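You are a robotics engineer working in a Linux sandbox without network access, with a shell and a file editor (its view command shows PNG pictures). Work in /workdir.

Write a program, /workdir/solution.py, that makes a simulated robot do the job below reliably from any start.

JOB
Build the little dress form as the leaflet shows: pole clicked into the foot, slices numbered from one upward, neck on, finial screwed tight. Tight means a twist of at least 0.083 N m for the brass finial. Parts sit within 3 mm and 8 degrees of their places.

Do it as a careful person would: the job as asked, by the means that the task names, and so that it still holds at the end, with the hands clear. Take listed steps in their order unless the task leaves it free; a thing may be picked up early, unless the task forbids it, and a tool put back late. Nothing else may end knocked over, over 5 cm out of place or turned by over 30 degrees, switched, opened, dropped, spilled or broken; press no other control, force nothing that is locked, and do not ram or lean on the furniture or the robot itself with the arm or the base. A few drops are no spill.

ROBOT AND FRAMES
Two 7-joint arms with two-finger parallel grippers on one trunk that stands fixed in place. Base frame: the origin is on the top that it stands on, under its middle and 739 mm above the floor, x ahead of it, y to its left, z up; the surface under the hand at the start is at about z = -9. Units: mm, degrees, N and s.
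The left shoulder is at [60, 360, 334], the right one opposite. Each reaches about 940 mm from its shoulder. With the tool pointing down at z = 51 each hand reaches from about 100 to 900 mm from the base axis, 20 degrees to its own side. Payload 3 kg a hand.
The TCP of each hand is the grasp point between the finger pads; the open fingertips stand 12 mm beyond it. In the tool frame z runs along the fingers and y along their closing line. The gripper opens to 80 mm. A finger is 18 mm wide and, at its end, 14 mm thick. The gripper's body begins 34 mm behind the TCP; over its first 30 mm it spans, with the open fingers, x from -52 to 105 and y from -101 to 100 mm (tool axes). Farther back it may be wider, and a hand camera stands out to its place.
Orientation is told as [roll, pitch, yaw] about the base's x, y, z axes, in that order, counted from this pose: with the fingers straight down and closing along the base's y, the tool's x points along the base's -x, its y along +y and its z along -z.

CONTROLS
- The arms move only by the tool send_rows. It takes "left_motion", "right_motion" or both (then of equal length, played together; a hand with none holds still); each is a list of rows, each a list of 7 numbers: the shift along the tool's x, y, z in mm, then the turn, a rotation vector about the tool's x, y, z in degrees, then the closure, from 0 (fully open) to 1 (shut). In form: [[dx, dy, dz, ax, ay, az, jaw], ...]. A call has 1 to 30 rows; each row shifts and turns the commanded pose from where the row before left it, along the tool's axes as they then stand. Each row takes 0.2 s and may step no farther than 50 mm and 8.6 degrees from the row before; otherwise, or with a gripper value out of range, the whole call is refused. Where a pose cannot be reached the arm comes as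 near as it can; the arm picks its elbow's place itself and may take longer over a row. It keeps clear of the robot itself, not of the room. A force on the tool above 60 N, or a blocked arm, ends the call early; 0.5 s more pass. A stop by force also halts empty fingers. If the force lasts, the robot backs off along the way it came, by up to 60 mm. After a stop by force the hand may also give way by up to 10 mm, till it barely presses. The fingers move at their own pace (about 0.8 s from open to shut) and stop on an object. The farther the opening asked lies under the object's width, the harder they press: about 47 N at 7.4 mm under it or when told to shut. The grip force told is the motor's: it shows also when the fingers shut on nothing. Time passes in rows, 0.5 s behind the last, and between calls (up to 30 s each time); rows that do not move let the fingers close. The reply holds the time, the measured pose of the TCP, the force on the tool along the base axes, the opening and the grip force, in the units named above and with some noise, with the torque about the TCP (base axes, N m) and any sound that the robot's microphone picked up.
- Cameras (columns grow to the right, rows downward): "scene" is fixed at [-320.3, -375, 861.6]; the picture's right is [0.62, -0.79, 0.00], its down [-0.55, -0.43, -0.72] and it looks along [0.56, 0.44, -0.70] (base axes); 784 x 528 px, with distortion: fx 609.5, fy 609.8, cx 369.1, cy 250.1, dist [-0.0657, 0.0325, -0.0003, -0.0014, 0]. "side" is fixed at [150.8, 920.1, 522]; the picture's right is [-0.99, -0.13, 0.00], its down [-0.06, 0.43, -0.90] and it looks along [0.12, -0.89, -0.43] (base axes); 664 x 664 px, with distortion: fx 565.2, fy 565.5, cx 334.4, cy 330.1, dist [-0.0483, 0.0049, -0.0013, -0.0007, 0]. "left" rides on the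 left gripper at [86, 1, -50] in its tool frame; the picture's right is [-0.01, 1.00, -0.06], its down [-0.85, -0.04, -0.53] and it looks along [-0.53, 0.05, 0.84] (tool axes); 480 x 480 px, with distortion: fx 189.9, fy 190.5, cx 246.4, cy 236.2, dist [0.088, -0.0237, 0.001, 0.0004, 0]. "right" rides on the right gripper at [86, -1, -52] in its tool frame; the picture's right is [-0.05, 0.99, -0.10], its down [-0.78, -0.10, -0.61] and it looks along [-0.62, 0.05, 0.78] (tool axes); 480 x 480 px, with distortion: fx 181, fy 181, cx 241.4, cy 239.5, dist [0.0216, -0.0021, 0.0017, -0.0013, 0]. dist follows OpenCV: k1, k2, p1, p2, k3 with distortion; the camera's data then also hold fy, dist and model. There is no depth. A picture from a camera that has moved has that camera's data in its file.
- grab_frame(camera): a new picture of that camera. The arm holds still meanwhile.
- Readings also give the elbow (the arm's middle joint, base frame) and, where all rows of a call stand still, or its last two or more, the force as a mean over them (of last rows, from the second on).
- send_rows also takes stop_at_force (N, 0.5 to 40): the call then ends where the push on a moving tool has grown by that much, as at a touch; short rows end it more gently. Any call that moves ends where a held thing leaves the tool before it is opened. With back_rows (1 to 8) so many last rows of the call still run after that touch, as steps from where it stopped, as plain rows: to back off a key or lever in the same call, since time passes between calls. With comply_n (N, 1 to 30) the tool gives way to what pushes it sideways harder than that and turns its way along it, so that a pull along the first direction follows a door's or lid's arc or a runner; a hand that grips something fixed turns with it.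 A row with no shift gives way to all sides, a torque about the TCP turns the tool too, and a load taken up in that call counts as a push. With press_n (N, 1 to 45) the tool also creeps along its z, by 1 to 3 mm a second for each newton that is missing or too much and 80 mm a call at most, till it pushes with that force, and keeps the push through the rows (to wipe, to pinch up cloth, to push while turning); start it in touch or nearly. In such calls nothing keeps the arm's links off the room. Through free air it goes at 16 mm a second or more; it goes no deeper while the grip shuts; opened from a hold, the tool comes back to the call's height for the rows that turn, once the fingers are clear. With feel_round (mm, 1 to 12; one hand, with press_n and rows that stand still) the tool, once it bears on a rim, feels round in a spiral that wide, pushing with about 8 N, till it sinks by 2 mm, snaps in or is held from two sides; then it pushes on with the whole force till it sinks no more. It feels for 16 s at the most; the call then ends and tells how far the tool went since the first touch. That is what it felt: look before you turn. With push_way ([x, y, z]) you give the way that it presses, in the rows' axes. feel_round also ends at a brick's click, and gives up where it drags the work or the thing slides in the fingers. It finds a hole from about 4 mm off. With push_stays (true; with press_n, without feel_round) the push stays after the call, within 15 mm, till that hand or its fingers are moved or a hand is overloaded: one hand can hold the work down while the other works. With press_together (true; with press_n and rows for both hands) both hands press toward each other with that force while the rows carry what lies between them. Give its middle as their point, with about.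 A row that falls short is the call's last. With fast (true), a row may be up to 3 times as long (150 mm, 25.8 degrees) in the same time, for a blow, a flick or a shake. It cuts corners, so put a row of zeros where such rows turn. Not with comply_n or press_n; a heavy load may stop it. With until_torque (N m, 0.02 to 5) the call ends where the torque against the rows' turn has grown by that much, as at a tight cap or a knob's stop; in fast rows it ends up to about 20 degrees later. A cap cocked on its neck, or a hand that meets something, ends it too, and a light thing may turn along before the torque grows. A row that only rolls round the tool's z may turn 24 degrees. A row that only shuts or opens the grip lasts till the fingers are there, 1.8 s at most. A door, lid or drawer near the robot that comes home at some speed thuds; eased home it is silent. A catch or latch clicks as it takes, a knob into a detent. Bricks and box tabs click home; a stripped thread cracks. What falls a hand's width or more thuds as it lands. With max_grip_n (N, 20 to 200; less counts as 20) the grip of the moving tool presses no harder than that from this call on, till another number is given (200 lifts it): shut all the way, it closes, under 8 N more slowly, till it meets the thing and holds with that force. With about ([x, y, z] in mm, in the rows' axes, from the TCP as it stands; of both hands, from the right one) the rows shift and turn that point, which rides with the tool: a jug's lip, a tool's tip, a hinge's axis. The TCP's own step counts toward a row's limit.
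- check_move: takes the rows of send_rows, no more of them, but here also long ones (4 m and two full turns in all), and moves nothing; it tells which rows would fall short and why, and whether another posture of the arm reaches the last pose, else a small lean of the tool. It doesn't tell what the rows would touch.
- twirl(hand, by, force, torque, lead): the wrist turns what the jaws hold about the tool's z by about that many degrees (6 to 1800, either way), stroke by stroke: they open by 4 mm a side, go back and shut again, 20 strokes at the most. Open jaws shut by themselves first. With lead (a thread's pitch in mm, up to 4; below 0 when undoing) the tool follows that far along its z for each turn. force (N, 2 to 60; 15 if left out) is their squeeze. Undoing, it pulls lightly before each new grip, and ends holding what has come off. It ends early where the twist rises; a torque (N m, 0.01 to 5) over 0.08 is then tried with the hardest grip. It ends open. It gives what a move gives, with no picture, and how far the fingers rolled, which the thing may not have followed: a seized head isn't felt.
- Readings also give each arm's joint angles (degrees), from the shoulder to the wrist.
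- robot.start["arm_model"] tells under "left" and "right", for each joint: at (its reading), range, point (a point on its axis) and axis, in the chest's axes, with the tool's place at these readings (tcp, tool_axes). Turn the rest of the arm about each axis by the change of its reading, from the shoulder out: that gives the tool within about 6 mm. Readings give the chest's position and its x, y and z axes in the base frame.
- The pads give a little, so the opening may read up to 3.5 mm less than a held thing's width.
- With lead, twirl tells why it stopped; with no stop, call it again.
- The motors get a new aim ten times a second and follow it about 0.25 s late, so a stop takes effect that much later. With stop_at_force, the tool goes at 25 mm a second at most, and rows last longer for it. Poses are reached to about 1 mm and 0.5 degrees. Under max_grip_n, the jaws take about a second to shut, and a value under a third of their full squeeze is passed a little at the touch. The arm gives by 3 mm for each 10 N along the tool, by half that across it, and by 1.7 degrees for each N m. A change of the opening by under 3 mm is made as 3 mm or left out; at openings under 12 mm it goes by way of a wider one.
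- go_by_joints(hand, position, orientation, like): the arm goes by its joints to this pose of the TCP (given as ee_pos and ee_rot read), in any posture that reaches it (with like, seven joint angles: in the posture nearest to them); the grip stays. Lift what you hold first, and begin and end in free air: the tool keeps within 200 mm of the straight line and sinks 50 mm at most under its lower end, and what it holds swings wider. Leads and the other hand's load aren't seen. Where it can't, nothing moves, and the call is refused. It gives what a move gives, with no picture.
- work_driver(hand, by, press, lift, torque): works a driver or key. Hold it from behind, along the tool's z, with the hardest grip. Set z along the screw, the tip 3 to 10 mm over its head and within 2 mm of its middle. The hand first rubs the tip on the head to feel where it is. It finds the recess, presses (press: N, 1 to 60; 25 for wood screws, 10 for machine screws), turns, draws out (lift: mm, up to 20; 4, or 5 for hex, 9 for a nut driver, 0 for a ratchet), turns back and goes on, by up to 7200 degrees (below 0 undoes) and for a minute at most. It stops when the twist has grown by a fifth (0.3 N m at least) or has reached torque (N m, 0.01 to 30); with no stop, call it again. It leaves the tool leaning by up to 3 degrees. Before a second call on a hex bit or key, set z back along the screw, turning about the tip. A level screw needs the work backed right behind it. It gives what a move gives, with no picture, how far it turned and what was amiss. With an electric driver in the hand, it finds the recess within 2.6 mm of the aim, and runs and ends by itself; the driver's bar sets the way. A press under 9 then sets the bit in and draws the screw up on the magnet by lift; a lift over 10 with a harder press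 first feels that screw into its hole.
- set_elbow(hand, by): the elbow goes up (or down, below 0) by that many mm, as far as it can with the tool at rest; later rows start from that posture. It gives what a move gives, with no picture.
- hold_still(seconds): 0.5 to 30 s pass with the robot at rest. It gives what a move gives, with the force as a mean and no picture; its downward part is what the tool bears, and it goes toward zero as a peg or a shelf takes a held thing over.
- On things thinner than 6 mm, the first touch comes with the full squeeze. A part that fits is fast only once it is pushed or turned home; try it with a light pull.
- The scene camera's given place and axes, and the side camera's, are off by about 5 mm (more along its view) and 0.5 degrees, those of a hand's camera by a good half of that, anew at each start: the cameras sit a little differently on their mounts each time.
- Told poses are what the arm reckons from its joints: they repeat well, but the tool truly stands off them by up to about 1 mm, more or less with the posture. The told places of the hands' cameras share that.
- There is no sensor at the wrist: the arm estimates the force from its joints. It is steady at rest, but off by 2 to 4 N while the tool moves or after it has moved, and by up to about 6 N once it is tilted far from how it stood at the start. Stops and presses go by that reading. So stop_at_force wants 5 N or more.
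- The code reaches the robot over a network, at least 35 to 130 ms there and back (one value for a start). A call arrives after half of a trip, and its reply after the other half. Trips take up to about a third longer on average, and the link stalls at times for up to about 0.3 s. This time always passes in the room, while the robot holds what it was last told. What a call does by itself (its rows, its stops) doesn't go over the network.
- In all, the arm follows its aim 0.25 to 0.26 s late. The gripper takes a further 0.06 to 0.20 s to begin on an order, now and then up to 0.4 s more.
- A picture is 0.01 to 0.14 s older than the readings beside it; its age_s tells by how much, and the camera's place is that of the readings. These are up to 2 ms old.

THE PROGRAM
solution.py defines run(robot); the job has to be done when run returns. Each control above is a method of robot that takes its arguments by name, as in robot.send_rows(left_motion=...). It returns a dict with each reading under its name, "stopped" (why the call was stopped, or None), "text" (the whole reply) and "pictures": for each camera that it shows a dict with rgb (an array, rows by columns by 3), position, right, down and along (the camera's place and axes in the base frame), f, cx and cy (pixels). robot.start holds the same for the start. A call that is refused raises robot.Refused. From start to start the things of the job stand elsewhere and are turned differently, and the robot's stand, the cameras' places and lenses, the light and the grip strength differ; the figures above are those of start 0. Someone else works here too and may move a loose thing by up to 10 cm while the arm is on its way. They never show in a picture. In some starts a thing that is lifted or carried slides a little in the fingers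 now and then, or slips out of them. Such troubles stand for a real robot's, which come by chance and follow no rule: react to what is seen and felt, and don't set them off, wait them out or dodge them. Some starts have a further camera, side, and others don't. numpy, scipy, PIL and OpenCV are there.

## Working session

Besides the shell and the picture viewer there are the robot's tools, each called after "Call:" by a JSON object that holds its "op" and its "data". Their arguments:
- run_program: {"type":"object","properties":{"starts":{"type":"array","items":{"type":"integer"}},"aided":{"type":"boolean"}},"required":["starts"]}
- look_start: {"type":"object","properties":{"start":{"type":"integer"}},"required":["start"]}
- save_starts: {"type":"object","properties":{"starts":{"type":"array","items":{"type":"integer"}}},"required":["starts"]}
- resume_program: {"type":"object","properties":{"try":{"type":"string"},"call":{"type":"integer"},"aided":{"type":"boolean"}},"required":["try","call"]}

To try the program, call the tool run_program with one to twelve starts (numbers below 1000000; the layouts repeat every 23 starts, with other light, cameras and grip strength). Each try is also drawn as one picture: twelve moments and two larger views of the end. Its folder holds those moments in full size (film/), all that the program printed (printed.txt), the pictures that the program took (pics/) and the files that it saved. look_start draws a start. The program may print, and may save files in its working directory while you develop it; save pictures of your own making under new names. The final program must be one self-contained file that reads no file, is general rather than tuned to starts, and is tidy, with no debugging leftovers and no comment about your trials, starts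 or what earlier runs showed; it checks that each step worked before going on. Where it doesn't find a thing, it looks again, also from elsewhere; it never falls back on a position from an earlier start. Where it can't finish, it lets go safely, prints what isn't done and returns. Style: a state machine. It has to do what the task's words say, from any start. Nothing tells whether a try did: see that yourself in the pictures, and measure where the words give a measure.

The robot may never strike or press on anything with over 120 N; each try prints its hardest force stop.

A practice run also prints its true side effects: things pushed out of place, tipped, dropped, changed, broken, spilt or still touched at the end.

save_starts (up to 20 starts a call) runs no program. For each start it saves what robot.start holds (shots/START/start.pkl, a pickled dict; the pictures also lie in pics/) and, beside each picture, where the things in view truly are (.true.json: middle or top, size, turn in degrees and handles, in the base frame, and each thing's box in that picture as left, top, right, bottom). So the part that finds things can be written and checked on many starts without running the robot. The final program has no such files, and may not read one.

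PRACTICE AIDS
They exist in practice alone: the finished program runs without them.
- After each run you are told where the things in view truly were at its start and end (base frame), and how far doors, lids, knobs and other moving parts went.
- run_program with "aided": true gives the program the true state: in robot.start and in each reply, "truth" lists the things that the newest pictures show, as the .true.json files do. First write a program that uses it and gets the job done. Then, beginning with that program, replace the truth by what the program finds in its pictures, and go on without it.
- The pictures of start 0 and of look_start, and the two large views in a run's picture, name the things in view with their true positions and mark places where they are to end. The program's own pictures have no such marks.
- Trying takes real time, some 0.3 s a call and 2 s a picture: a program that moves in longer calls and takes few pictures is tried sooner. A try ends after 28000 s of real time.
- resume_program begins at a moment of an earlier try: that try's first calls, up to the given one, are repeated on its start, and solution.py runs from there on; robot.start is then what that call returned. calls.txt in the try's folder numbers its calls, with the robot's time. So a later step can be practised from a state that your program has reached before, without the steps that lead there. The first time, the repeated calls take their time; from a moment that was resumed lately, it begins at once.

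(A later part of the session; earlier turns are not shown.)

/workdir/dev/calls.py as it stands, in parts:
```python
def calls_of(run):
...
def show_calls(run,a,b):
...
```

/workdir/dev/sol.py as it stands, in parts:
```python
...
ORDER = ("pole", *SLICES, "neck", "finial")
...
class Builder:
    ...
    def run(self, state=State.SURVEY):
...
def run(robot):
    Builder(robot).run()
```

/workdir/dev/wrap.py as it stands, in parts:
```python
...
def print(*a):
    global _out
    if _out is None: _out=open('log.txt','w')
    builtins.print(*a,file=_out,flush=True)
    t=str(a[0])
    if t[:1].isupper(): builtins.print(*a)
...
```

Call:
{"op": "run_program", "data": {"starts": [1106,1107,1108,1109,1110,1111,1112,1113,1114,1115,1117,1119]}}

```text
start 1106: the program ran to its end; ended at 691 s after 388 calls; force stops 0; side effects: none; picture: runs/064_start1106/film.png
truly, at the start (base frame, mm): iron foot middle [395.0, -51.0, 26.0], turned -1.0 degrees; number one slice middle [218.0, -55.0, 7.0], turned 89.0 degrees; number two slice middle [348.0, -250.0, 7.0], turned 47.0 degrees; number three slice middle [245.0, 48.0, 7.0], turned -88.0 degrees; number four slice middle [372.0, 233.0, 7.0], turned -45.0 degrees; number five slice middle [445.0, 140.0, 7.0], turned -41.0 degrees; number six slice middle [365.0, 68.0, 7.0], turned 138.0 degrees; number seven slice middle [219.0, -235.0, 7.0], turned -5.0 degrees; number eight slice middle [337.0, -414.0, 4.0], turned -107.0 degrees; wooden neck middle [439.0, 258.0, 8.0], turned 28.0 degrees; flat pole middle [423.0, -167.0, 86.0], turned -88.0 degrees; brass finial middle [479.0, 221.0, 13.0], turned 104.0 degrees; leaflet middle [615.0, -129.0, 126.0], turned -98.0 degrees; orange t-shirt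 middle [359.0, 440.0, 24.0], its own corners (two of the hem, then the upper outer ends) [[370.0, 405.0, 0.0], [375.0, 431.0, -5.0], [448.0, 491.0, -5.0], [256.0, 418.0, -5.0]], the middle of its top edge [344.0, 484.0, -5.0], 21% lying open
truly, at the end (base frame, mm): iron foot middle [395.0, -51.0, 26.0], turned -2.0 degrees; number one slice middle [395.0, -50.0, 61.0], turned -2.0 degrees; number two slice middle [395.0, -50.0, 75.0], turned -2.0 degrees; number three slice middle [395.0, -51.0, 90.0], turned 177.0 degrees; number four slice middle [395.0, -50.0, 105.0], turned -1.0 degrees; number five slice middle [395.0, -51.0, 120.0], turned -2.0 degrees; number six slice middle [395.0, -51.0, 135.0], turned 178.0 degrees; number seven slice middle [395.0, -51.0, 149.0], turned -3.0 degrees; number eight slice middle [395.0, -51.0, 164.0], turned 178.0 degrees; wooden neck middle [395.0, -51.0, 180.0], turned -3.0 degrees; flat pole middle [395.0, -51.0, 116.0], turned -2.0 degrees; brass finial middle [395.0, -51.0, 204.0], turned -164.0 degrees
FETCH: slice 5 is not where it was
The finial has taken a twist of at least 0.11 N m.
The dress form is built.

start 1107: the program ran to its end; ended at 789 s after 458 calls; force stops 0; side effects: none; picture: runs/064_start1107/film.png
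truly, at the start (base frame, mm): iron foot middle [368.0, 106.0, 29.0], turned -148.0 degrees; number one slice middle [420.0, 274.0, 8.0], turned -173.0 degrees; number two slice middle [305.0, 246.0, 8.0], turned -92.0 degrees; number three slice middle [218.0, 0.0, 8.0], turned -114.0 degrees; number four slice middle [206.0, 315.0, 8.0], turned -132.0 degrees; number five slice middle [393.0, -37.0, 8.0], turned 150.0 degrees; number six slice middle [319.0, -217.0, 8.0], turned 128.0 degrees; number seven slice middle [204.0, 395.0, 8.0], turned 7.0 degrees; number eight slice middle [524.0, -177.0, 8.0], turned -11.0 degrees; wooden neck middle [392.0, 414.0, 9.0], turned 175.0 degrees; flat pole middle [458.0, -3.0, 93.0], turned -83.0 degrees; brass finial middle [246.0, 247.0, 15.0], turned -127.0 degrees; leaflet middle [612.0, 177.0, 126.0], turned -83.0 degrees; orange t-shirt middle [262.0, 611.0, 24.0], its own corners (two of the hem, then the upper outer ends) [[279.0, 578.0, 0.0], [280.0, 605.0, -5.0], [340.0, 677.0, -5.0], [164.0, 572.0, -5.0]], the middle of its top edge [239.0, 652.0, -4.0], 21% lying open
truly, at the end (base frame, mm): iron foot middle [368.0, 107.0, 29.0], turned -150.0 degrees; number one slice middle [368.0, 107.0, 66.0], turned -148.0 degrees; number two slice middle [368.0, 106.0, 81.0], turned -151.0 degrees; number three slice middle [367.0, 106.0, 97.0], turned -149.0 degrees; number four slice middle [368.0, 106.0, 113.0], turned -151.0 degrees; number five slice middle [368.0, 106.0, 129.0], turned -151.0 degrees; number six slice middle [368.0, 106.0, 145.0], turned -150.0 degrees; number seven slice middle [367.0, 106.0, 161.0], turned 30.0 degrees; number eight slice middle [368.0, 106.0, 177.0], turned -150.0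 degrees; wooden neck middle [368.0, 106.0, 194.0], turned -149.0 degrees; flat pole middle [368.0, 107.0, 125.0], turned -150.0 degrees; brass finial middle [368.0, 107.0, 219.0], turned -177.0 degrees; leaflet middle [612.0, 177.0, 126.0], turned -83.0 degrees
FETCH: slice 4 is not where it was
The finial has taken a twist of at least 0.24 N m.
The dress form is built.

start 1108: the program ran to its end; ended at 740 s after 420 calls; force stops 0; side effects: none; picture: runs/064_start1108/film.png
truly, at the start (base frame, mm): iron foot middle [334.0, 4.0, 29.0], turned -179.0 degrees; number one slice middle [432.0, -175.0, 9.0], turned -126.0 degrees; number two slice middle [226.0, 159.0, 8.0], turned -115.0 degrees; number three slice middle [453.0, -26.0, 9.0], turned 0.0 degrees; number four slice middle [370.0, 208.0, 9.0], turned -149.0 degrees; number five slice middle [472.0, 140.0, 9.0], turned 155.0 degrees; number six slice middle [244.0, -215.0, 9.0], turned 46.0 degrees; number seven slice middle [261.0, -89.0, 9.0], turned 80.0 degrees; number eight slice middle [415.0, -340.0, 9.0], turned 48.0 degrees; wooden neck middle [290.0, 297.0, 10.0], turned 41.0 degrees; flat pole middle [445.0, -113.0, 89.0], turned 85.0 degrees; brass finial middle [247.0, 325.0, 14.0], turned -128.0 degrees; leaflet middle [638.0, -47.0, 129.0], turned -94.0 degrees; blue work board middle [364.0, -3.0, 11.0], turned -95.0 degrees; orange t-shirt middle [373.0, 519.0, 27.0], its own corners (two of the hem, then the upper outer ends) [[384.0, 484.0, 3.0], [389.0, 510.0, -2.0], [463.0, 569.0, -3.0], [270.0, 499.0, -2.0]], the middle of its top edge [359.0, 564.0, -2.0], 21% lying open
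truly, at the end (base frame, mm): iron foot middle [335.0, 5.0, 29.0], turned 180.0 degrees; number one slice middle [335.0, 5.0, 63.0], turned 179.0 degrees; number two slice middle [335.0, 6.0, 78.0], turned 179.0 degrees; number three slice middle [335.0, 6.0, 93.0], turned -1.0 degrees; number four slice middle [335.0, 5.0, 108.0], turned -179.0 degrees; number five slice middle [335.0, 5.0, 123.0], turned 177.0 degrees; number six slice middle [335.0, 5.0, 137.0], turned -1.0 degrees; number seven slice middle [335.0, 5.0, 152.0], turned 179.0 degrees; number eight slice middle [335.0, 5.0, 167.0], turned 0.0 degrees; wooden neck middle [334.0, 5.0, 183.0], turned -1.0 degrees; flat pole middle [335.0, 5.0, 119.0], turned 179.0 degrees; brass finial middle [335.0, 5.0, 207.0], turned 176.0 degrees
FETCH: the fingers missed slice 7
The finial has taken a twist of at least 0.23 N m.
The dress form is built.

start 1109: the program ran to its end; ended at 1069 s after 608 calls; force stops 0; side effects: none; picture: runs/064_start1109/film.png
truly, at the start (base frame, mm): iron foot middle [307.0, 14.0, 25.0], turned -3.0 degrees; number one slice middle [318.0, -149.0, 5.0], turned 116.0 degrees; number two slice middle [219.0, 213.0, 4.0], turned -68.0 degrees; number three slice middle [188.0, -55.0, 5.0], turned 86.0 degrees; number four slice middle [444.0, 29.0, 5.0], turned 82.0 degrees; number five slice middle [360.0, 224.0, 5.0], turned 136.0 degrees; number six slice middle [215.0, -251.0, 5.0], turned 22.0 degrees; number seven slice middle [393.0, 142.0, 5.0], turned -112.0 degrees; number eight slice middle [418.0, -277.0, 5.0], turned -64.0 degrees; wooden neck middle [312.0, 322.0, 6.0], turned -63.0 degrees; flat pole middle [411.0, -100.0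, 85.0], turned 81.0 degrees; brass finial middle [447.0, 311.0, 12.0], turned 13.0 degrees; leaflet middle [601.0, -25.0, 125.0], turned -99.0 degrees; blue work board middle [339.0, 16.0, 7.0], turned -99.0 degrees; orange t-shirt middle [389.0, 536.0, 23.0], its own corners (two of the hem, then the upper outer ends) [[397.0, 500.0, -1.0], [404.0, 526.0, -7.0], [482.0, 579.0, -7.0], [284.0, 524.0, -7.0]], the middle of its top edge [378.0, 582.0, -6.0], 21% lying open
truly, at the end (base frame, mm): iron foot middle [308.0, 14.0, 25.0], turned -3.0 degrees; number one slice middle [308.0, 14.0, 60.0], turned 177.0 degrees; number two slice middle [308.0, 14.0, 75.0], turned 175.0 degrees; number three slice middle [308.0, 14.0, 90.0], turned -4.0 degrees; number four slice middle [307.0, 14.0, 104.0], turned -5.0 degrees; number five slice middle [307.0, 14.0, 119.0], turned 176.0 degrees; number six slice middle [308.0, 14.0, 134.0], turned -4.0 degrees; number seven slice middle [307.0, 14.0, 149.0], turned 176.0 degrees; number eight slice middle [308.0, 14.0, 164.0], turned -4.0 degrees; wooden neck middle [308.0, 14.0, 180.0], turned -3.0 degrees; flat pole middle [308.0, 14.0, 115.0], turned 177.0 degrees; brass finial middle [308.0, 14.0, 205.0], turned 39.0 degrees
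FETCH: slice 6 is not where it was
FETCH: slice 7 did not come up
SET_DOWN: the right arm was stopped on its way: stopped (right hand): the held thing left the tool; the commanded pose is now the measured one
FETCH: slice 8 did not come up
FETCH: slice 8 did not come up
FETCH: slice 8 did not come up
INSPECT: the neck is not to be seen in its place
The finial has taken a twist of at least 0.25 N m.
The dress form is built.

start 1110: the program ran to its end; ended at 670 s after 396 calls; force stops 0; side effects: none; picture: runs/064_start1110/film.png
truly, at the start (base frame, mm): iron foot middle [285.0, -44.0, 24.0], turned 6.0 degrees; number one slice middle [168.0, -106.0, 4.0], turned 135.0 degrees; number two slice middle [183.0, 235.0, 3.0], turned 114.0 degrees; number three slice middle [180.0, -271.0, 4.0], turned -145.0 degrees; number four slice middle [441.0, 144.0, 4.0], turned 68.0 degrees; number five slice middle [426.0, 287.0, 4.0], turned -80.0 degrees; number six slice middle [328.0, 190.0, 4.0], turned -165.0 degrees; number seven slice middle [306.0, -177.0, 4.0], turned -150.0 degrees; number eight slice middle [392.0, -282.0, 4.0], turned -172.0 degrees; wooden neck middle [237.0, 116.0, 5.0], turned 178.0 degrees; flat pole middle [373.0, -117.0, 84.0], turned 82.0 degrees; brass finial middle [234.0, 314.0, 11.0], turned 73.0 degrees; leaflet middle [561.0, -38.0, 124.0], turned -98.0 degrees; blue work board middle [299.0, -3.0, 5.0], turned -98.0 degrees; orange t-shirt middle [338.0, 518.0, 21.0], its own corners (two of the hem, then the upper outer ends) [[346.0, 482.0, -2.0], [353.0, 509.0, -8.0], [430.0, 564.0, -8.0], [233.0, 504.0, -8.0]], the middle of its top edge [326.0, 564.0, -7.0], 21% lying open
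truly, at the end (base frame, mm): iron foot middle [284.0, -43.0, 24.0], turned 5.0 degrees; number one slice middle [284.0, -43.0, 58.0], turned -175.0 degrees; number two slice middle [284.0, -43.0, 73.0], turned 5.0 degrees; number three slice middle [284.0, -44.0, 88.0], turned -174.0 degrees; number four slice middle [284.0, -44.0, 103.0], turned 6.0 degrees; number five slice middle [285.0, -44.0, 118.0], turned -175.0 degrees; number six slice middle [284.0, -43.0, 133.0], turned -175.0 degrees; number seven slice middle [284.0, -43.0, 148.0], turned -175.0 degrees; number eight slice middle [284.0, -43.0, 163.0], turned 5.0 degrees; wooden neck middle [284.0, -43.0, 179.0], turned -174.0 degrees; flat pole middle [284.0, -43.0, 114.0], turned -175.0 degrees; brass finial middle [284.0, -43.0, 203.0], turned 124.0 degrees
The finial has taken a twist of at least 0.10 N m.
The dress form is built.

start 1111: the program ran to its end; ended at 1260 s after 494 calls; force stops 0; side effects: none; picture: runs/064_start1111/film.png
truly, at the start (base frame, mm): iron foot middle [307.0, 40.0, 26.0], turned -170.0 degrees; number one slice middle [277.0, 342.0, 5.0], turned 60.0 degrees; number two slice middle [208.0, 218.0, 4.0], turned -52.0 degrees; number three slice middle [179.0, -4.0, 3.0], turned 53.0 degrees; number four slice middle [460.0, 181.0, 5.0], turned -128.0 degrees; number five slice middle [345.0, 194.0, 5.0], turned 109.0 degrees; number six slice middle [286.0, -239.0, 5.0], turned 53.0 degrees; number seven slice middle [430.0, 83.0, 5.0], turned 13.0 degrees; number eight slice middle [462.0, -284.0, 5.0], turned -9.0 degrees; wooden neck middle [349.0, 286.0, 6.0], turned 134.0 degrees; flat pole middle [428.0, -97.0, 90.0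], turned 84.0 degrees; brass finial middle [492.0, 289.0, 12.0], turned 50.0 degrees; leaflet middle [609.0, -12.0, 124.0], turned -97.0 degrees; blue work board middle [346.0, 22.0, 7.0], turned -96.0 degrees; orange t-shirt middle [375.0, 540.0, 22.0], its own corners (two of the hem, then the upper outer ends) [[384.0, 504.0, -2.0], [390.0, 531.0, -8.0], [465.0, 587.0, -8.0], [270.0, 524.0, -8.0]], the middle of its top edge [361.0, 585.0, -7.0], 21% lying open
truly, at the end (base frame, mm): iron foot middle [307.0, 40.0, 26.0], turned -170.0 degrees; number one slice middle [308.0, 41.0, 63.0], turned 11.0 degrees; number two slice middle [307.0, 40.0, 79.0], turned -170.0 degrees; number three slice middle [307.0, 39.0, 95.0], turned 11.0 degrees; number four slice middle [17.0, -234.0, 13.0], turned -140.0 degrees; number five slice middle [345.0, 194.0, 5.0], turned 109.0 degrees; number six slice middle [286.0, -239.0, 5.0], turned 53.0 degrees; number seven slice middle [430.0, 83.0, 5.0], turned 13.0 degrees; number eight slice middle [462.0, -284.0, 5.0], turned -9.0 degrees; wooden neck middle [349.0, 286.0, 6.0], turned 134.0 degrees; flat pole middle [307.0, 40.0, 122.0], turned -169.0 degrees; brass finial middle [492.0, 289.0, 12.0], turned 50.0 degrees
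LINE_UP: the right arm was stopped on its way: stopped (right hand): the held thing left the tool; the commanded pose is now the measured one
SURVEY: slice 4 is neither in its place nor to be seen elsewhere
SURVEY: slice 4 is neither in its place nor to be seen elsewhere
SURVEY: slice 4 is neither in its place nor to be seen elsewhere
SURVEY: slice 4 is neither in its place nor to be seen elsewhere
SURVEY: slice 4 is neither in its place nor to be seen elsewhere
SURVEY: slice 4 is neither in its place nor to be seen elsewhere
SURVEY: slice 4 is neither in its place nor to be seen elsewhere
SURVEY: slice 4 is neither in its place nor to be seen elsewhere
SURVEY: slice 4 is neither in its place nor to be seen elsewhere
SURVEY: slice 4 is neither in its place nor to be seen elsewhere
SURVEY: slice 4 is neither in its place nor to be seen elsewhere
SURVEY: slice 4 is neither in its place nor to be seen elsewhere
SURVEY: slice 4 is neither in its place nor to be seen elsewhere
SURVEY: slice 4 is neither in its place nor to be seen elsewhere
Not done: slice 4, slice 5, slice 6, slice 7, slice 8, the neck, the finial

start 1112: the program ran to its end; ended at 683 s after 415 calls; force stops 0; side effects: none; picture: runs/064_start1112/film.png
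truly, at the start (base frame, mm): iron foot middle [319.0, -173.0, 30.0], turned 97.0 degrees; number one slice middle [301.0, -433.0, 11.0], turned -165.0 degrees; number two slice middle [269.0, -29.0, 11.0], turned -153.0 degrees; number three slice middle [138.0, -161.0, 5.0], turned 48.0 degrees; number four slice middle [501.0, 149.0, 9.0], turned -53.0 degrees; number five slice middle [437.0, -164.0, 11.0], turned 178.0 degrees; number six slice middle [341.0, -289.0, 11.0], turned -96.0 degrees; number seven slice middle [412.0, 4.0, 11.0], turned -170.0 degrees; number eight slice middle [457.0, -404.0, 11.0], turned 176.0 degrees; wooden neck middle [424.0, 162.0, 12.0], turned 83.0 degrees; flat pole middle [426.0, -254.0, 90.0], turned -92.0 degrees; brass finial middle [207.0, 158.0, 15.0], turned -2.0 degrees; leaflet middle [594.0, -145.0, 130.0], turned -93.0 degrees; blue work board middle [340.0, -150.0, 12.0], turned -92.0 degrees
truly, at the end (base frame, mm): iron foot middle [318.0, -172.0, 30.0], turned 71.0 degrees; number one slice middle [319.0, -172.0, 64.0], turned -109.0 degrees; number two slice middle [318.0, -172.0, 79.0], turned 70.0 degrees; number three slice middle [318.0, -172.0, 94.0], turned 71.0 degrees; number four slice middle [319.0, -172.0, 109.0], turned -109.0 degrees; number five slice middle [319.0, -172.0, 123.0], turned -110.0 degrees; number six slice middle [319.0, -172.0, 138.0], turned -111.0 degrees; number seven slice middle [318.0, -172.0, 153.0], turned 72.0 degrees; number eight slice middle [318.0, -172.0, 168.0], turned -106.0 degrees; wooden neck middle [318.0, -172.0, 183.0], turned 71.0 degrees; flat pole middle [318.0, -172.0, 119.0], turned -109.0 degrees; brass finial middle [318.0, -172.0, 207.0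], turned -147.0 degrees; leaflet middle [594.0, -145.0, 130.0], turned -93.0 degrees; orange t-shirt middle [324.0, 372.0, 28.0], its own corners (two of the hem, then the upper outer ends) [[336.0, 338.0, 4.0], [340.0, 365.0, -1.0], [410.0, 427.0, -1.0], [221.0, 347.0, -1.0]], the middle of its top edge [307.0, 416.0, 0.0], 21% lying open
The finial has taken a twist of at least 0.15 N m.
The dress form is built.

start 1113: the program ran to its end; ended at 599 s after 380 calls; force stops 0; side effects: none; picture: runs/064_start1113/film.png
truly, at the start (base frame, mm): iron foot middle [382.0, -170.0, 26.0], turned -93.0 degrees; number one slice middle [446.0, 27.0, 6.0], turned 91.0 degrees; number two slice middle [265.0, -166.0, 6.0], turned 117.0 degrees; number three slice middle [229.0, 67.0, 6.0], turned 104.0 degrees; number four slice middle [383.0, 218.0, 1.0], turned -24.0 degrees; number five slice middle [381.0, -287.0, 6.0], turned -14.0 degrees; number six slice middle [369.0, -36.0, 6.0], turned -115.0 degrees; number seven slice middle [406.0, -413.0, 6.0], turned -3.0 degrees; number eight slice middle [559.0, -432.0, 5.0], turned 19.0 degrees; wooden neck middle [453.0, 104.0, 7.0], turned 129.0 degrees; flat pole middle [476.0, -249.0, 86.0], turned -86.0 degrees; brass finial middle [281.0, 173.0, 11.0], turned -40.0 degrees; leaflet middle [636.0, -98.0, 126.0], turned -84.0 degrees; blue work board middle [375.0, -156.0, 8.0], turned -84.0 degrees
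truly, at the end (base frame, mm): iron foot middle [383.0, -169.0, 26.0], turned -93.0 degrees; number one slice middle [383.0, -169.0, 61.0], turned 87.0 degrees; number two slice middle [383.0, -169.0, 76.0], turned 87.0 degrees; number three slice middle [383.0, -169.0, 91.0], turned 86.0 degrees; number four slice middle [383.0, -169.0, 106.0], turned -96.0 degrees; number five slice middle [383.0, -169.0, 120.0], turned 88.0 degrees; number six slice middle [383.0, -169.0, 135.0], turned 89.0 degrees; number seven slice middle [383.0, -169.0, 150.0], turned -90.0 degrees; number eight slice middle [383.0, -169.0, 166.0], turned -93.0 degrees; wooden neck middle [383.0, -169.0, 182.0], turned 86.0 degrees; flat pole middle [383.0, -169.0, 116.0], turned 87.0 degrees; brass finial middle [383.0, -169.0, 206.0], turned -168.0 degrees
The finial has taken a twist of at least 0.30 N m.
The dress form is built.

start 1114: the program ran to its end; ended at 739 s after 442 calls; force stops 0; side effects: none; picture: runs/064_start1114/film.png
truly, at the start (base frame, mm): iron foot middle [330.0, -15.0, 27.0], turned -97.0 degrees; number one slice middle [223.0, -326.0, 6.0], turned 18.0 degrees; number two slice middle [200.0, 169.0, 5.0], turned 18.0 degrees; number three slice middle [356.0, -258.0, 7.0], turned -83.0 degrees; number four slice middle [357.0, 349.0, 4.0], turned -52.0 degrees; number five slice middle [430.0, 9.0, 7.0], turned 129.0 degrees; number six slice middle [176.0, -116.0, 7.0], turned -28.0 degrees; number seven slice middle [312.0, 131.0, 7.0], turned 65.0 degrees; number eight slice middle [304.0, -121.0, 7.0], turned -67.0 degrees; wooden neck middle [471.0, 291.0, 8.0], turned -26.0 degrees; flat pole middle [390.0, -119.0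, 87.0], turned -105.0 degrees; brass finial middle [245.0, 277.0, 13.0], turned -9.0 degrees; leaflet middle [587.0, -56.0, 126.0], turned -99.0 degrees; blue work board middle [321.0, 0.0, 8.0], turned -101.0 degrees; orange t-shirt middle [388.0, 518.0, 24.0], its own corners (two of the hem, then the upper outer ends) [[395.0, 482.0, 0.0], [403.0, 508.0, -5.0], [482.0, 559.0, -6.0], [283.0, 510.0, -5.0]], the middle of its top edge [378.0, 564.0, -5.0], 21% lying open
truly, at the end (base frame, mm): iron foot middle [330.0, -15.0, 27.0], turned -103.0 degrees; number one slice middle [330.0, -15.0, 61.0], turned 78.0 degrees; number two slice middle [329.0, -14.0, 76.0], turned -102.0 degrees; number three slice middle [330.0, -14.0, 92.0], turned -102.0 degrees; number four slice middle [330.0, -15.0, 107.0], turned -104.0 degrees; number five slice middle [329.0, -15.0, 122.0], turned -104.0 degrees; number six slice middle [329.0, -15.0, 137.0], turned -103.0 degrees; number seven slice middle [329.0, -15.0, 152.0], turned -104.0 degrees; number eight slice middle [329.0, -15.0, 167.0], turned 76.0 degrees; wooden neck middle [330.0, -15.0, 183.0], turned -104.0 degrees; flat pole middle [330.0, -15.0, 118.0], turned -103.0 degrees; brass finial middle [330.0, -15.0, 207.0], turned 2.0 degrees
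The finial has taken a twist of at least 0.10 N m.
The dress form is built.

start 1115: the program ran to its end; ended at 793 s after 459 calls; force stops 0; side effects: none; picture: runs/064_start1115/film.png
truly, at the start (base frame, mm): iron foot middle [343.0, -45.0, 27.0], turned -171.0 degrees; number one slice middle [334.0, 76.0, 6.0], turned 137.0 degrees; number two slice middle [204.0, 91.0, 6.0], turned -121.0 degrees; number three slice middle [196.0, -92.0, 4.0], turned -113.0 degrees; number four slice middle [396.0, 290.0, 6.0], turned -101.0 degrees; number five slice middle [450.0, -6.0, 6.0], turned -115.0 degrees; number six slice middle [383.0, -226.0, 6.0], turned 121.0 degrees; number seven slice middle [523.0, -337.0, 6.0], turned -112.0 degrees; number eight slice middle [276.0, -320.0, 6.0], turned 44.0 degrees; wooden neck middle [454.0, 175.0, 7.0], turned 111.0 degrees; flat pole middle [462.0, -162.0, 91.0], turned 95.0 degrees; brass finial middle [412.0, 183.0, 13.0], turned 108.0 degrees; leaflet middle [622.0, -43.0, 125.0], turned -84.0 degrees; blue work board middle [358.0, -62.0, 8.0], turned -85.0 degrees
truly, at the end (base frame, mm): iron foot middle [343.0, -44.0, 27.0], turned 172.0 degrees; number one slice middle [343.0, -44.0, 64.0], turned 172.0 degrees; number two slice middle [343.0, -44.0, 80.0], turned 174.0 degrees; number three slice middle [343.0, -44.0, 96.0], turned 172.0 degrees; number four slice middle [343.0, -44.0, 112.0], turned 171.0 degrees; number five slice middle [343.0, -44.0, 127.0], turned 173.0 degrees; number six slice middle [343.0, -44.0, 143.0], turned 171.0 degrees; number seven slice middle [343.0, -44.0, 159.0], turned -8.0 degrees; number eight slice middle [343.0, -44.0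, 175.0], turned -8.0 degrees; wooden neck middle [343.0, -44.0, 192.0], turned 172.0 degrees; flat pole middle [343.0, -44.0, 123.0], turned 172.0 degrees; brass finial middle [343.0, -44.0, 218.0], turned 66.0 degrees
FETCH: slice 8 is not where it was
The finial has taken a twist of at least 0.23 N m.
The dress form is built.

start 1117: the program ran to its end; ended at 758 s after 424 calls; force stops 0; side effects: none; picture: runs/064_start1117/film.png
truly, at the start (base frame, mm): iron foot middle [289.0, 6.0, 32.0], turned -179.0 degrees; number one slice middle [377.0, -185.0, 11.0], turned -156.0 degrees; number two slice middle [370.0, 328.0, 11.0], turned 165.0 degrees; number three slice middle [162.0, -4.0, 11.0], turned 179.0 degrees; number four slice middle [447.0, 188.0, 11.0], turned -167.0 degrees; number five slice middle [226.0, 352.0, 11.0], turned 132.0 degrees; number six slice middle [165.0, -146.0, 11.0], turned -124.0 degrees; number seven slice middle [320.0, 178.0, 11.0], turned 100.0 degrees; number eight slice middle [401.0, -312.0, 11.0], turned 73.0 degrees; wooden neck middle [300.0, 277.0, 12.0], turned 12.0 degrees; flat pole middle [393.0, -96.0, 96.0], turned 81.0 degrees; brass finial middle [463.0, 339.0, 18.0], turned -42.0 degrees; leaflet middle [592.0, 19.0, 130.0], turned -98.0 degrees; blue work board middle [316.0, 27.0, 13.0], turned -99.0 degrees
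truly, at the end (base frame, mm): iron foot middle [288.0, 7.0, 32.0], turned 166.0 degrees; number one slice middle [288.0, 7.0, 69.0], turned 169.0 degrees; number two slice middle [289.0, 7.0, 85.0], turned 166.0 degrees; number three slice middle [289.0, 7.0, 101.0], turned 166.0 degrees; number four slice middle [289.0, 7.0, 117.0], turned 166.0 degrees; number five slice middle [289.0, 7.0, 133.0], turned 166.0 degrees; number six slice middle [289.0, 7.0, 148.0], turned 166.0 degrees; number seven slice middle [288.0, 7.0, 164.0], turned -13.0 degrees; number eight slice middle [288.0, 7.0, 180.0], turned -14.0 degrees; wooden neck middle [288.0, 7.0, 197.0], turned -15.0 degrees; flat pole middle [288.0, 7.0, 128.0], turned 166.0 degrees; brass finial middle [288.0, 7.0, 223.0], turned 172.0 degrees
INSPECT: slice 1 is not to be seen in its place
The finial has taken a twist of at least 0.27 N m.
The dress form is built.

start 1119: the program ran to its end; ended at 646 s after 368 calls; force stops 0; side effects: none; picture: runs/064_start1119/film.png
truly, at the start (base frame, mm): iron foot middle [354.0, -55.0, 24.0], turned -75.0 degrees; number one slice middle [356.0, -398.0, 2.0], turned -96.0 degrees; number two slice middle [368.0, 94.0, 4.0], turned 142.0 degrees; number three slice middle [252.0, 102.0, 4.0], turned -178.0 degrees; number four slice middle [325.0, 291.0, 4.0], turned 125.0 degrees; number five slice middle [474.0, -54.0, 4.0], turned 52.0 degrees; number six slice middle [248.0, -155.0, 4.0], turned 134.0 degrees; number seven slice middle [389.0, -157.0, 4.0], turned -1.0 degrees; number eight slice middle [496.0, -328.0, 4.0], turned -81.0 degrees; wooden neck middle [242.0, 257.0, 5.0], turned 116.0 degrees; flat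 pole middle [466.0, -138.0, 86.0], turned 95.0 degrees; brass finial middle [440.0, 295.0, 11.0], turned -153.0 degrees; leaflet middle [630.0, -18.0, 123.0], turned -86.0 degrees; orange t-shirt middle [294.0, 478.0, 21.0], its own corners (two of the hem, then the upper outer ends) [[310.0, 445.0, -3.0], [311.0, 473.0, -8.0], [374.0, 542.0, -9.0], [195.0, 443.0, -8.0]], the middle of its top edge [272.0, 520.0, -8.0], 21% lying open
truly, at the end (base frame, mm): iron foot middle [355.0, -55.0, 24.0], turned -75.0 degrees; number one slice middle [355.0, -55.0, 60.0], turned -76.0 degrees; number two slice middle [356.0, -55.0, 75.0], turned -76.0 degrees; number three slice middle [356.0, -55.0, 91.0], turned -75.0 degrees; number four slice middle [356.0, -55.0, 106.0], turned 105.0 degrees; number five slice middle [355.0, -56.0, 121.0], turned -75.0 degrees; number six slice middle [355.0, -55.0, 137.0], turned 103.0 degrees; number seven slice middle [355.0, -56.0, 152.0], turned -75.0 degrees; number eight slice middle [355.0, -55.0, 168.0], turned 106.0 degrees; wooden neck middle [355.0, -55.0, 184.0], turned 105.0 degrees; flat pole middle [355.0, -55.0, 117.0], turned 105.0 degrees; brass finial middle [355.0, -55.0, 209.0], turned -107.0 degrees
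The finial has taken a twist of at least 0.12 N m.
The dress form is built.
```

```bash
cd /workdir && cp -r src dev/keep/src_w11b; grep leant runs/064*/log.txt; cat > dev/drops.py <<'E'
import glob
from multiprocessing import Pool
def one(run):
    C=calls_of(run); out=[]; prev=None
    for i,c in enumerate(C[1:],1):
        if isinstance(c[2],str) or c[0]=='grab_frame': continue
        if 'left the tool' in (c[2]['stopped'] or ''):
            sn=c[3][1]; s=c[1].get('hand') or [k[:-7] for k in c[1] if k.endswith('_motion')][0]; name=ORDER[sn['count']]
            nxt=[d[3][1] for d in C[i+1:] if d[3][0]=='fetch' and d[3][1] is not sn and name in d[3][1]['things']]
            p=np.array(c[2][s+'_ee_pos']); f=nxt[0]['things'][name][0] if nxt else None
            out.append((c[0][:2],run[-4:],name,c[3][0],np.round(prev[s+'_ee_pos']).astype(int).tolist(),p.round().astype(int).tolist(),round(c[2]['clock']-prev['clock'],1),None if f is None else (round(norm(f[:2,3]-p[:2])),round(np.degrees(np.arccos(f[2,2].clip(-1,1)))))))
        prev=c[2]
    return out
runs=[f.split('/')[1] for f in sorted(glob.glob('runs/0[456]*/log.pkl'))]
with Pool(2) as p: R=sum(p.map(one,runs),[])
for r in R:
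    if r[0]=='go': print(*r[1:])
print(len(runs),[(r[2],r[5][2],r[-1]) for r in R if r[0]!='go'])
E
./py < dev/drops.py; ./py <<'E'
C=calls_of('064_start1111')
i=[i for i,c in enumerate(C) if i and not isinstance(c[2],str) and 'left the tool' in (c[2].get('stopped') or '')][0]
show_calls('064_start1111',i-3,i+2)
E
ls runs/064_start1111/film
```

```text
art1 4 line_up [482, 186, 129] [492, 130, 149] 2.0 (34, 6)
rt16 2 line_up [264, 154, 76] [318, 47, 188] 4.4 (4, 0)
rt21 6 line_up [370, -220, 74] [370, -219, 125] 1.5 (7, 0)
1013 8 set_down [474, -363, 88] [492, -383, 114] 10.7 (37, 0)
1018 8 line_up [310, -349, 67] [308, -342, 84] 2.1 (14, 0)
1037 7 line_up [463, -52, 276] [463, -52, 227] 1.5 (41, 9)
1037 finial line_up [478, 222, 75] [489, 179, 119] 1.7 (33, 112)
1038 2 line_up [304, 247, 77] [416, 146, 247] 1.9 (52, 180)
1041 3 line_up [190, -264, 72] [232, -54, 225] 2.6 (149, 0)
1064 8 set_down [355, -273, 79] [357, -299, 79] 7.6 (58, 5)
1068 3 line_up [356, -258, 75] [370, -230, 88] 1.8 (8, 0)
1068 neck line_up [470, 291, 74] [427, 60, 199] 2.1 (19, 90)
1082 8 line_up [343, -435, 75] [407, -340, 140] 2.2 (18, 0)
1091 8 line_up [315, -349, 70] [325, -329, 101] 2.3 (19, 0)
1098 2 line_up [226, 324, 74] [354, 173, 205] 3.5 (20, 0)
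1118 3 line_up [227, 92, 82] [290, 143, 193] 2.0 (16, 23)
1109 8 set_down [445, -301, 79] [344, -343, 76] 11.8 (38, 0)
1111 4 line_up [425, 126, 253] [254, 26, 242] 2.3 None
103 [(8, 29, (27, 0)), (8, 87, (32, 0)), (8, 59, (31, 0)), (7, 243, None), (3, 67, (4, 0)), (3, 45, (23, 0)), (3, 45, (23, 0)), (3, 44, (18, 0)), (3, 44, (22, 0)), (3, 46, (21, 0)), (3, 43, (23, 0)), (3, 44, (21, 0)), (3, 45, None), (7, 45, (1, 0)), (8, 33, (2, 4)), (2, 16, (317, 0)), (4, 11, None), (8, 65, (5, 5)), (4, 80, (31, 171)), (3, 47, (19, 0)), (7, 78, (1, 0)), (8, 39, (20, 0)), ('finial', 43, (4, 0)), (7, 80, (0, 0)), (7, 79, (4, 0)), ('finial', 49, (7, 0)), (7, 44, (1, 0)), (8, 52, (28, 0)), (8, 35, (1, 0)), (8, 39, (23, 0))]
124 fetch send_r r (2, [0.0, 0.0, -30.0, -0.0, -0.0, 0.0], 0.57)  [460.6, 180.2, 72.9] [0.3, 0.5, -128.7] F [0.1, 1.6, -0.9] Tz 0.1 w 43.2   t 212.8
125 fetch pic {'camera': 'right'}
126 line_up go_by_ r   [424.6, 126.1, 252.9] [0.0, 0.0, -128.7] F [0.4, 0.3, -0.8] Tz 0.24 w 42.6   t 217.1
127 line_up go_by_ r   [254.2, 26.5, 242.3] [0.1, -0.1, -168.6] F [-0.1, 1.3, 0.3] Tz 0.14 w 35.1 stopped (right hand): the held thud t 219.4
128 recover hold_s r  {'seconds': 1} [253.8, 26.5, 242.2] [0.1, -0.1, -168.6] F [-0.2, 1.2, 0.2] Tz 0.13 w 35.1   t 220.9
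129 recover send_r r (3, [-0.1, 0.1, -40.0, -0.0, 0.0, 0.0], 0.57)  [253.5, 26.3, 282.9] [0.0, -0.1, -168.6] F [0.2, -1.0, 0.2] Tz 0.03 w 35.1   t 222.1
00_0s.png
01_37s.png
02_87s.png
03_131s.png
04_165s.png
05_230s.png
06_312s.png
07_468s.png
08_623s.png
09_900s.png
10_1110s.png
11_1260s.png
```

View /workdir/runs/064_start1111/film.png

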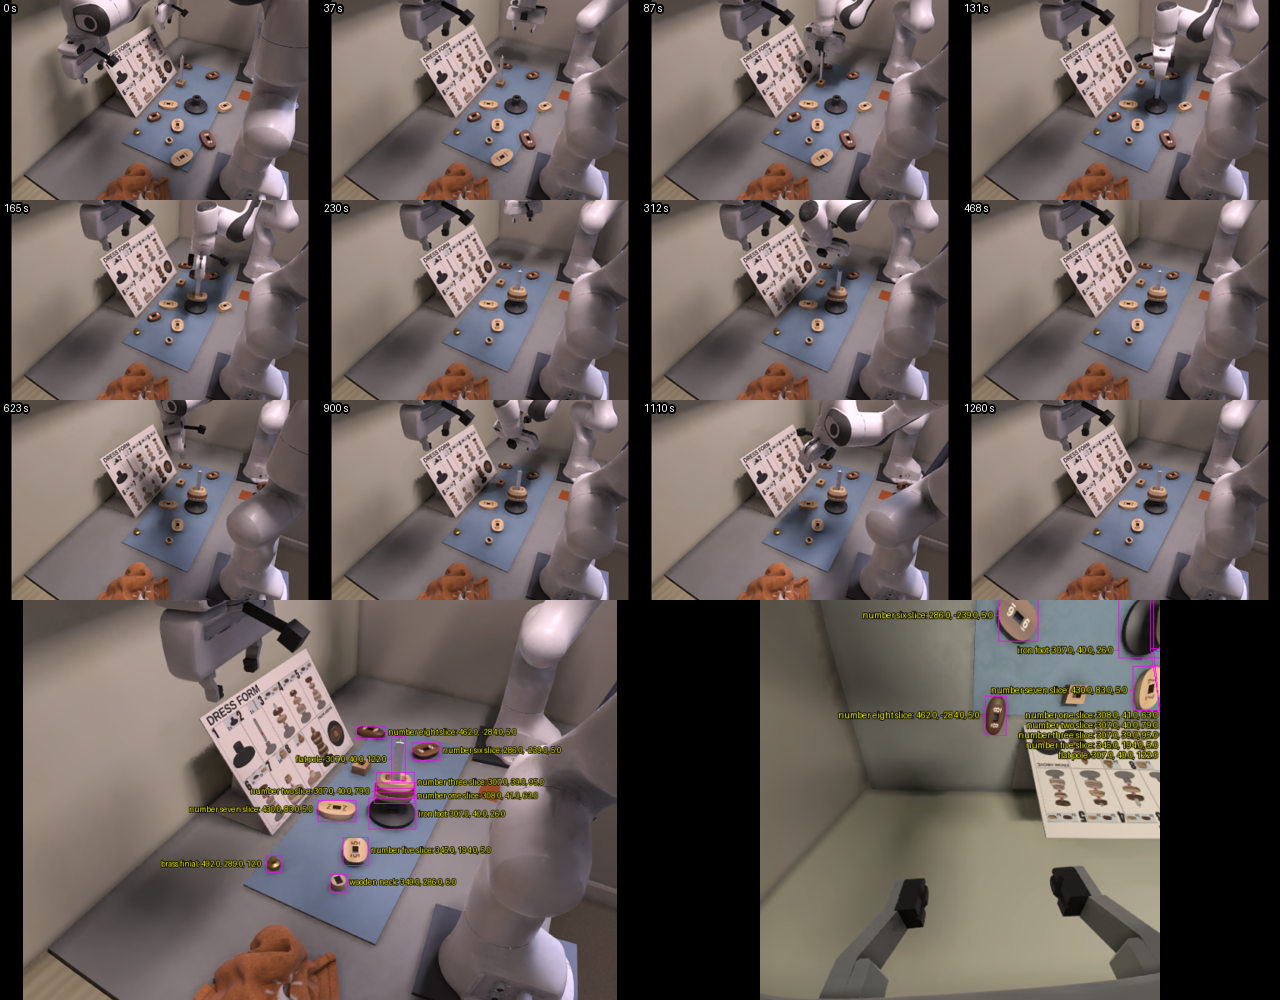

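```bash
cd /workdir && for r in runs/063* runs/064*; do echo ${r: -4} $(grep -c "twist .*/" $r/log.txt) $(grep -h "twist " $r/log.txt | grep -v finial | awk '{print $2}' | tail -5| tr '\n' ' ') snaps $(grep -c snap $r/log.txt); done; for p in neck; do echo -n "$p: "; for r in runs/064_*; do awk -v p=$p '/^[a-z_]+ [a-z0-9]+ call/{on=($1=="lower" && $2==p)} on && /lowered/{n++} END{printf "%d ", n}' $r/log.txt 2>/dev/null; done; echo; done; ./py <<'E'
C=calls_of('064_start1112'); n=len(C); show_calls('064_start1112',n-22,n-5)
E
```

```text
1096 10 0.00/0.03 0.00/0.04 0.01/0.06 0.43/0.04 0.35/0.03 snaps 1
1097 12 0.14/0.07 0.08/0.07 0.07/0.09 0.23/0.04 0.25/0.04 snaps 1
1098 11 -0.01/0.04 -0.01/0.12 0.05/0.04 0.23/0.06 0.17/0.06 snaps 1
1099 15 0.00/0.19 -0.02/0.23 0.00/0.04 0.33/0.04 0.34/0.04 snaps 1
1100 10 -0.02/0.07 0.01/0.07 -0.02/0.04 0.48/0.07 0.44/0.15 snaps 1
1101 13 -0.02/0.04 0.01/0.11 -0.02/0.04 0.47/0.05 0.50/0.08 snaps 1
1102 17 0.00/0.05 0.03/0.27 0.00/0.05 0.20/0.04 0.37/0.04 snaps 1
1103 15 0.13/0.06 0.13/0.14 0.08/0.03 0.27/0.05 0.24/0.04 snaps 1
1104 14 0.02/0.05 0.00/0.03 -0.02/0.13 0.52/0.04 0.35/0.04 snaps 1
1105 16 -0.01/0.04 -0.02/0.04 0.02/0.05 0.61/0.08 0.40/0.08 snaps 1
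1116 9 0.01/0.04 0.04/0.06 0.02/0.05 0.28/0.09 0.39/0.05 snaps 1
1118 13 -0.02/0.04 0.01/0.05 0.00/0.06 0.34/0.06 0.26/0.04 snaps 1
1106 10 0.01/0.04 0.08/0.07 0.00/0.05 0.32/0.06 0.18/0.07 snaps 1
1107 15 0.00/0.04 0.00/0.03 0.30/0.06 0.19/0.12 0.58/0.20 snaps 1
1108 10 -0.02/0.05 0.01/0.04 -0.01/0.11 0.32/0.07 0.28/0.05 snaps 1
1109 16 -0.05/0.07 0.13/0.13 -0.04/0.04 0.30/0.05 0.34/0.07 snaps 1
1110 12 0.00/0.08 -0.02/0.22 0.02/0.06 0.15/0.05 0.28/0.05 snaps 1
1111 0 snaps 1
1112 15 0.01/0.06 -0.01/0.15 -0.03/0.09 0.19/0.04 0.24/0.05 snaps 1
1113 13 0.00/0.04 -0.01/0.08 0.07/0.06 0.35/0.05 0.60/0.12 snaps 1
1114 15 -0.02/0.04 0.12/0.07 0.11/0.03 0.33/0.05 0.14/0.04 snaps 1
1115 15 0.00/0.04 -0.01/0.03 -0.01/0.06 0.27/0.04 0.38/0.07 snaps 1
1117 13 0.00/0.07 -0.02/0.12 -0.03/0.11 0.37/0.08 0.31/0.04 snaps 1
1119 10 0.11/0.09 0.00/0.04 -0.08/0.07 0.17/0.05 0.36/0.04 snaps 1
neck: 1 1 2 1 1 0 1 2 1 1 1 1 
394 regrip send_r r (2, [-0.0, -0.0, 5.6, 0.0, 0.0, 0.0], 0.53) {'stop_at_force': 7} [318.5, -173.1, 207.6] [0.0, 0.3, -149.0] F [2.8, -1.8, 1.7] Tz 0.09 w 37.8   t 648.4
395 regrip send_r r (3, [0.0, 0.0, 0.0, 0.0, 0.0, 0.0], 1.0) {'max_grip_n': 20} [318.4, -173.0, 207.5] [0.0, 0.3, -148.5] F [2.9, -0.7, 1.5] Tz 0.07 w 25.0   t 650.3
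396 regrip send_r r (3, [0.0, 0.0, 0.0, 0.0, 0.0, 0.0], 1.0) {'max_grip_n': 30} [318.3, -173.0, 207.5] [0.0, 0.3, -148.6] F [2.9, -0.7, 1.6] Tz 0.08 w 25.0   t 651.5
397 screw send_r r (1, [0.0, 0.0, 2.0, -0.0, -0.0, -0.0], 1.0)  [318.5, -172.8, 207.5] [0.0, 0.3, -148.6] F [1.9, -1.6, 6.5] Tz 0.09 w 25.0   t 652.3
398 screw send_r r (30, [0.0, 0.0, 0.0, 0.0, 0.0, 240.0], 1.0) {'until_torque': 0.2} [318.1, -172.3, 207.1] [0.1, 0.1, -22.4] F [3.5, 0.8, 1.4] Tz -0.03 w 25.0 stopped in row 30 (right hand)  t 659.5
399 tighten send_r r (1, [0.0, 0.0, 0.0, 0.0, 0.0, -0.0], 1.0)  [318.1, -172.3, 207.1] [0.1, 0.1, -22.4] F [3.4, 0.7, 1.1] Tz -0.04 w 25.0   t 660.3
400 tighten send_r r (4, [0.0, 0.0, 0.0, 0.0, 0.0, 8.0], 1.0)  [318.1, -172.3, 207.1] [0.1, 0.1, -29.7] F [2.4, -0.4, 0.8] Tz 0.28 w 25.0   t 661.7
401 tighten send_r r (3, [0.0, 0.0, 0.0, 0.0, 0.0, 0.0], 0.54) {'max_grip_n': 200} [318.1, -172.3, 207.1] [0.1, 0.1, -30.2] F [2.5, -0.2, 0.7] Tz 0.09 w 36.7   t 663.1
402 tighten send_r r (1, [0.0, 0.0, -6.0, 0.0, 0.0, -0.0], 0.54)  [318.1, -172.4, 213.4] [0.2, 0.0, -30.2] F [2.0, -0.9, -1.0] Tz 0.04 w 36.7   t 663.9
403 regrip send_r r (12, [0.0, 0.0, 0.0, 0.0, 0.0, -240.0], 0.54)  [318.1, -172.6, 212.4] [-0.3, 0.1, -149.9] F [1.9, 1.2, -0.8] Tz 0.02 w 36.7   t 666.9
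404 regrip send_r r (2, [-0.3, 0.1, 5.1, -0.1, -0.0, 0.0], 0.54) {'stop_at_force': 7} [318.4, -172.4, 207.6] [-0.3, 0.1, -150.3] F [1.8, 0.9, -0.6] Tz 0.06 w 36.7   t 667.9
405 regrip send_r r (3, [0.0, 0.0, 0.0, 0.0, 0.0, 0.0], 1.0) {'max_grip_n': 20} [318.0, -172.0, 207.5] [-0.2, 0.0, -150.3] F [1.6, 1.7, 1.1] Tz 0.03 w 25.7   t 669.8
406 regrip send_r r (3, [0.0, 0.0, 0.0, 0.0, 0.0, 0.0], 1.0) {'max_grip_n': 30} [318.0, -171.9, 207.5] [-0.2, 0.0, -150.3] F [2.1, 1.2, 1.0] Tz 0.03 w 25.7   t 671.0
407 screw send_r r (1, [0.0, 0.0, 2.0, 0.0, 0.0, -0.0], 1.0)  [318.1, -171.9, 207.5] [-0.1, 0.0, -150.3] F [1.2, 0.2, 6.5] Tz 0.02 w 25.7   t 671.8
408 screw send_r r (30, [0.0, 0.0, 0.0, 0.0, 0.0, 90.0], 1.0) {'until_torque': 0.2} [318.5, -172.2, 207.6] [-0.1, 0.1, -152.1] F [1.1, -0.3, 0.4] Tz -0.11 w 25.7 stopped in row 2 (right hand):  t 672.8
409 tighten send_r r (1, [-0.0, 0.0, 0.0, -0.0, 0.0, 0.0], 1.0)  [318.5, -172.2, 207.6] [-0.1, 0.1, -152.1] F [1.2, -0.2, 0.1] Tz -0.11 w 25.7   t 673.6
410 tighten send_r r (4, [0.0, 0.0, 0.0, 0.0, 0.0, 8.0], 1.0)  [318.3, -172.0, 207.6] [-0.1, 0.1, -159.4] F [1.8, -0.1, 0.2] Tz 0.2 w 25.7   t 675.0
411 tighten send_r r (3, [0.0, 0.0, 0.0, 0.0, 0.0, 0.0], 0.53) {'max_grip_n': 200} [318.3, -172.0, 207.5] [-0.1, 0.1, -159.9] F [1.5, -0.1, 0.1] Tz -0.04 w 37.8   t 676.4
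```

```bash
cd /workdir && sed -n 405,412p runs/064_start1112/calls.txt | cut -c1-100; cat > solution.py <<'E'
def run(robot):
    for k in range(3):
        r = robot.send_rows(right_motion=[[0, 0, 0, 0, 0, 3, 1]] * 10, max_grip_n=200)
        print(r["right_ee_rot"], r["right_wrist_torque"])
    r = robot.send_rows(right_motion=[[0, 0, 0, 0, 0, 0, 0.4]] * 5)
    print(r["right_ee_rot"], r["right_wrist_torque"])
    robot.send_rows(right_motion=[[0, 0, -20, 0, 0, 0, 0.4]] * 6)
E
```

```text
405 669.8 s send_rows
406 671.0 s send_rows
407 671.8 s send_rows
408 672.8 s send_rows
409 673.6 s send_rows
410 675.0 s send_rows
411 676.4 s send_rows
412 677.5 s send_rows
```

Call:
{"op": "resume_program", "data": {"try": "064_start1112", "call": 410}}

```text
start 1112: the program ran to its end; ended at 687 s after 5 calls; force stops 0; side effects: none; picture: runs/065_start1112/film.png
truly, at the start (base frame, mm): iron foot middle [319.0, -173.0, 30.0], turned 97.0 degrees; number one slice middle [301.0, -433.0, 11.0], turned -165.0 degrees; number two slice middle [269.0, -29.0, 11.0], turned -153.0 degrees; number three slice middle [138.0, -161.0, 5.0], turned 48.0 degrees; number four slice middle [501.0, 149.0, 9.0], turned -53.0 degrees; number five slice middle [437.0, -164.0, 11.0], turned 178.0 degrees; number six slice middle [341.0, -289.0, 11.0], turned -96.0 degrees; number seven slice middle [412.0, 4.0, 11.0], turned -170.0 degrees; number eight slice middle [457.0, -404.0, 11.0], turned 176.0 degrees; wooden neck middle [424.0, 162.0, 12.0], turned 83.0 degrees; flat pole middle [426.0, -254.0, 90.0], turned -92.0 degrees; brass finial middle [207.0, 158.0, 15.0], turned -2.0 degrees; leaflet middle [594.0, -145.0, 130.0], turned -93.0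 degrees; blue work board middle [340.0, -150.0, 12.0], turned -92.0 degrees
truly, at the end (base frame, mm): iron foot middle [319.0, -172.0, 30.0], turned -19.0 degrees; number one slice middle [318.0, -173.0, 64.0], turned 161.0 degrees; number two slice middle [319.0, -172.0, 79.0], turned -19.0 degrees; number three slice middle [319.0, -172.0, 94.0], turned -18.0 degrees; number four slice middle [319.0, -173.0, 109.0], turned 162.0 degrees; number five slice middle [319.0, -172.0, 123.0], turned 162.0 degrees; number six slice middle [319.0, -172.0, 138.0], turned 161.0 degrees; number seven slice middle [318.0, -172.0, 153.0], turned -16.0 degrees; number eight slice middle [318.0, -172.0, 168.0], turned 164.0 degrees; wooden neck middle [318.0, -172.0, 183.0], turned -18.0 degrees; flat pole middle [319.0, -172.0, 119.0], turned 161.0 degrees; brass finial middle [319.0, -172.0, 207.0], turned 123.0 degrees; blue work board middle [341.0, -149.0, 12.0], turned -92.0 degrees; leaflet middle [594.0, -145.0, 130.0], turned -93.0 degrees; orange t-shirt middle [324.0, 372.0, 28.0], its own corners (two of the hem, then the upper outer ends) [[336.0, 338.0, 4.0], [340.0, 365.0, -1.0], [410.0, 427.0, -1.0], [221.0, 347.0, -1.0]], the middle of its top edge [307.0, 416.0, 0.0], 21% lying open
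[-0.1, 0.2, 170.4] [0.04, 0.23, 0.29]
[0.0, 0.2, 140.5] [0.15, 0.18, 0.13]
[-0.1, 0.0, 110.7] [-0.04, 0.28, 0.28]
[-0.1, 0.0, 110.2] [-0.03, 0.25, 0.06]
```

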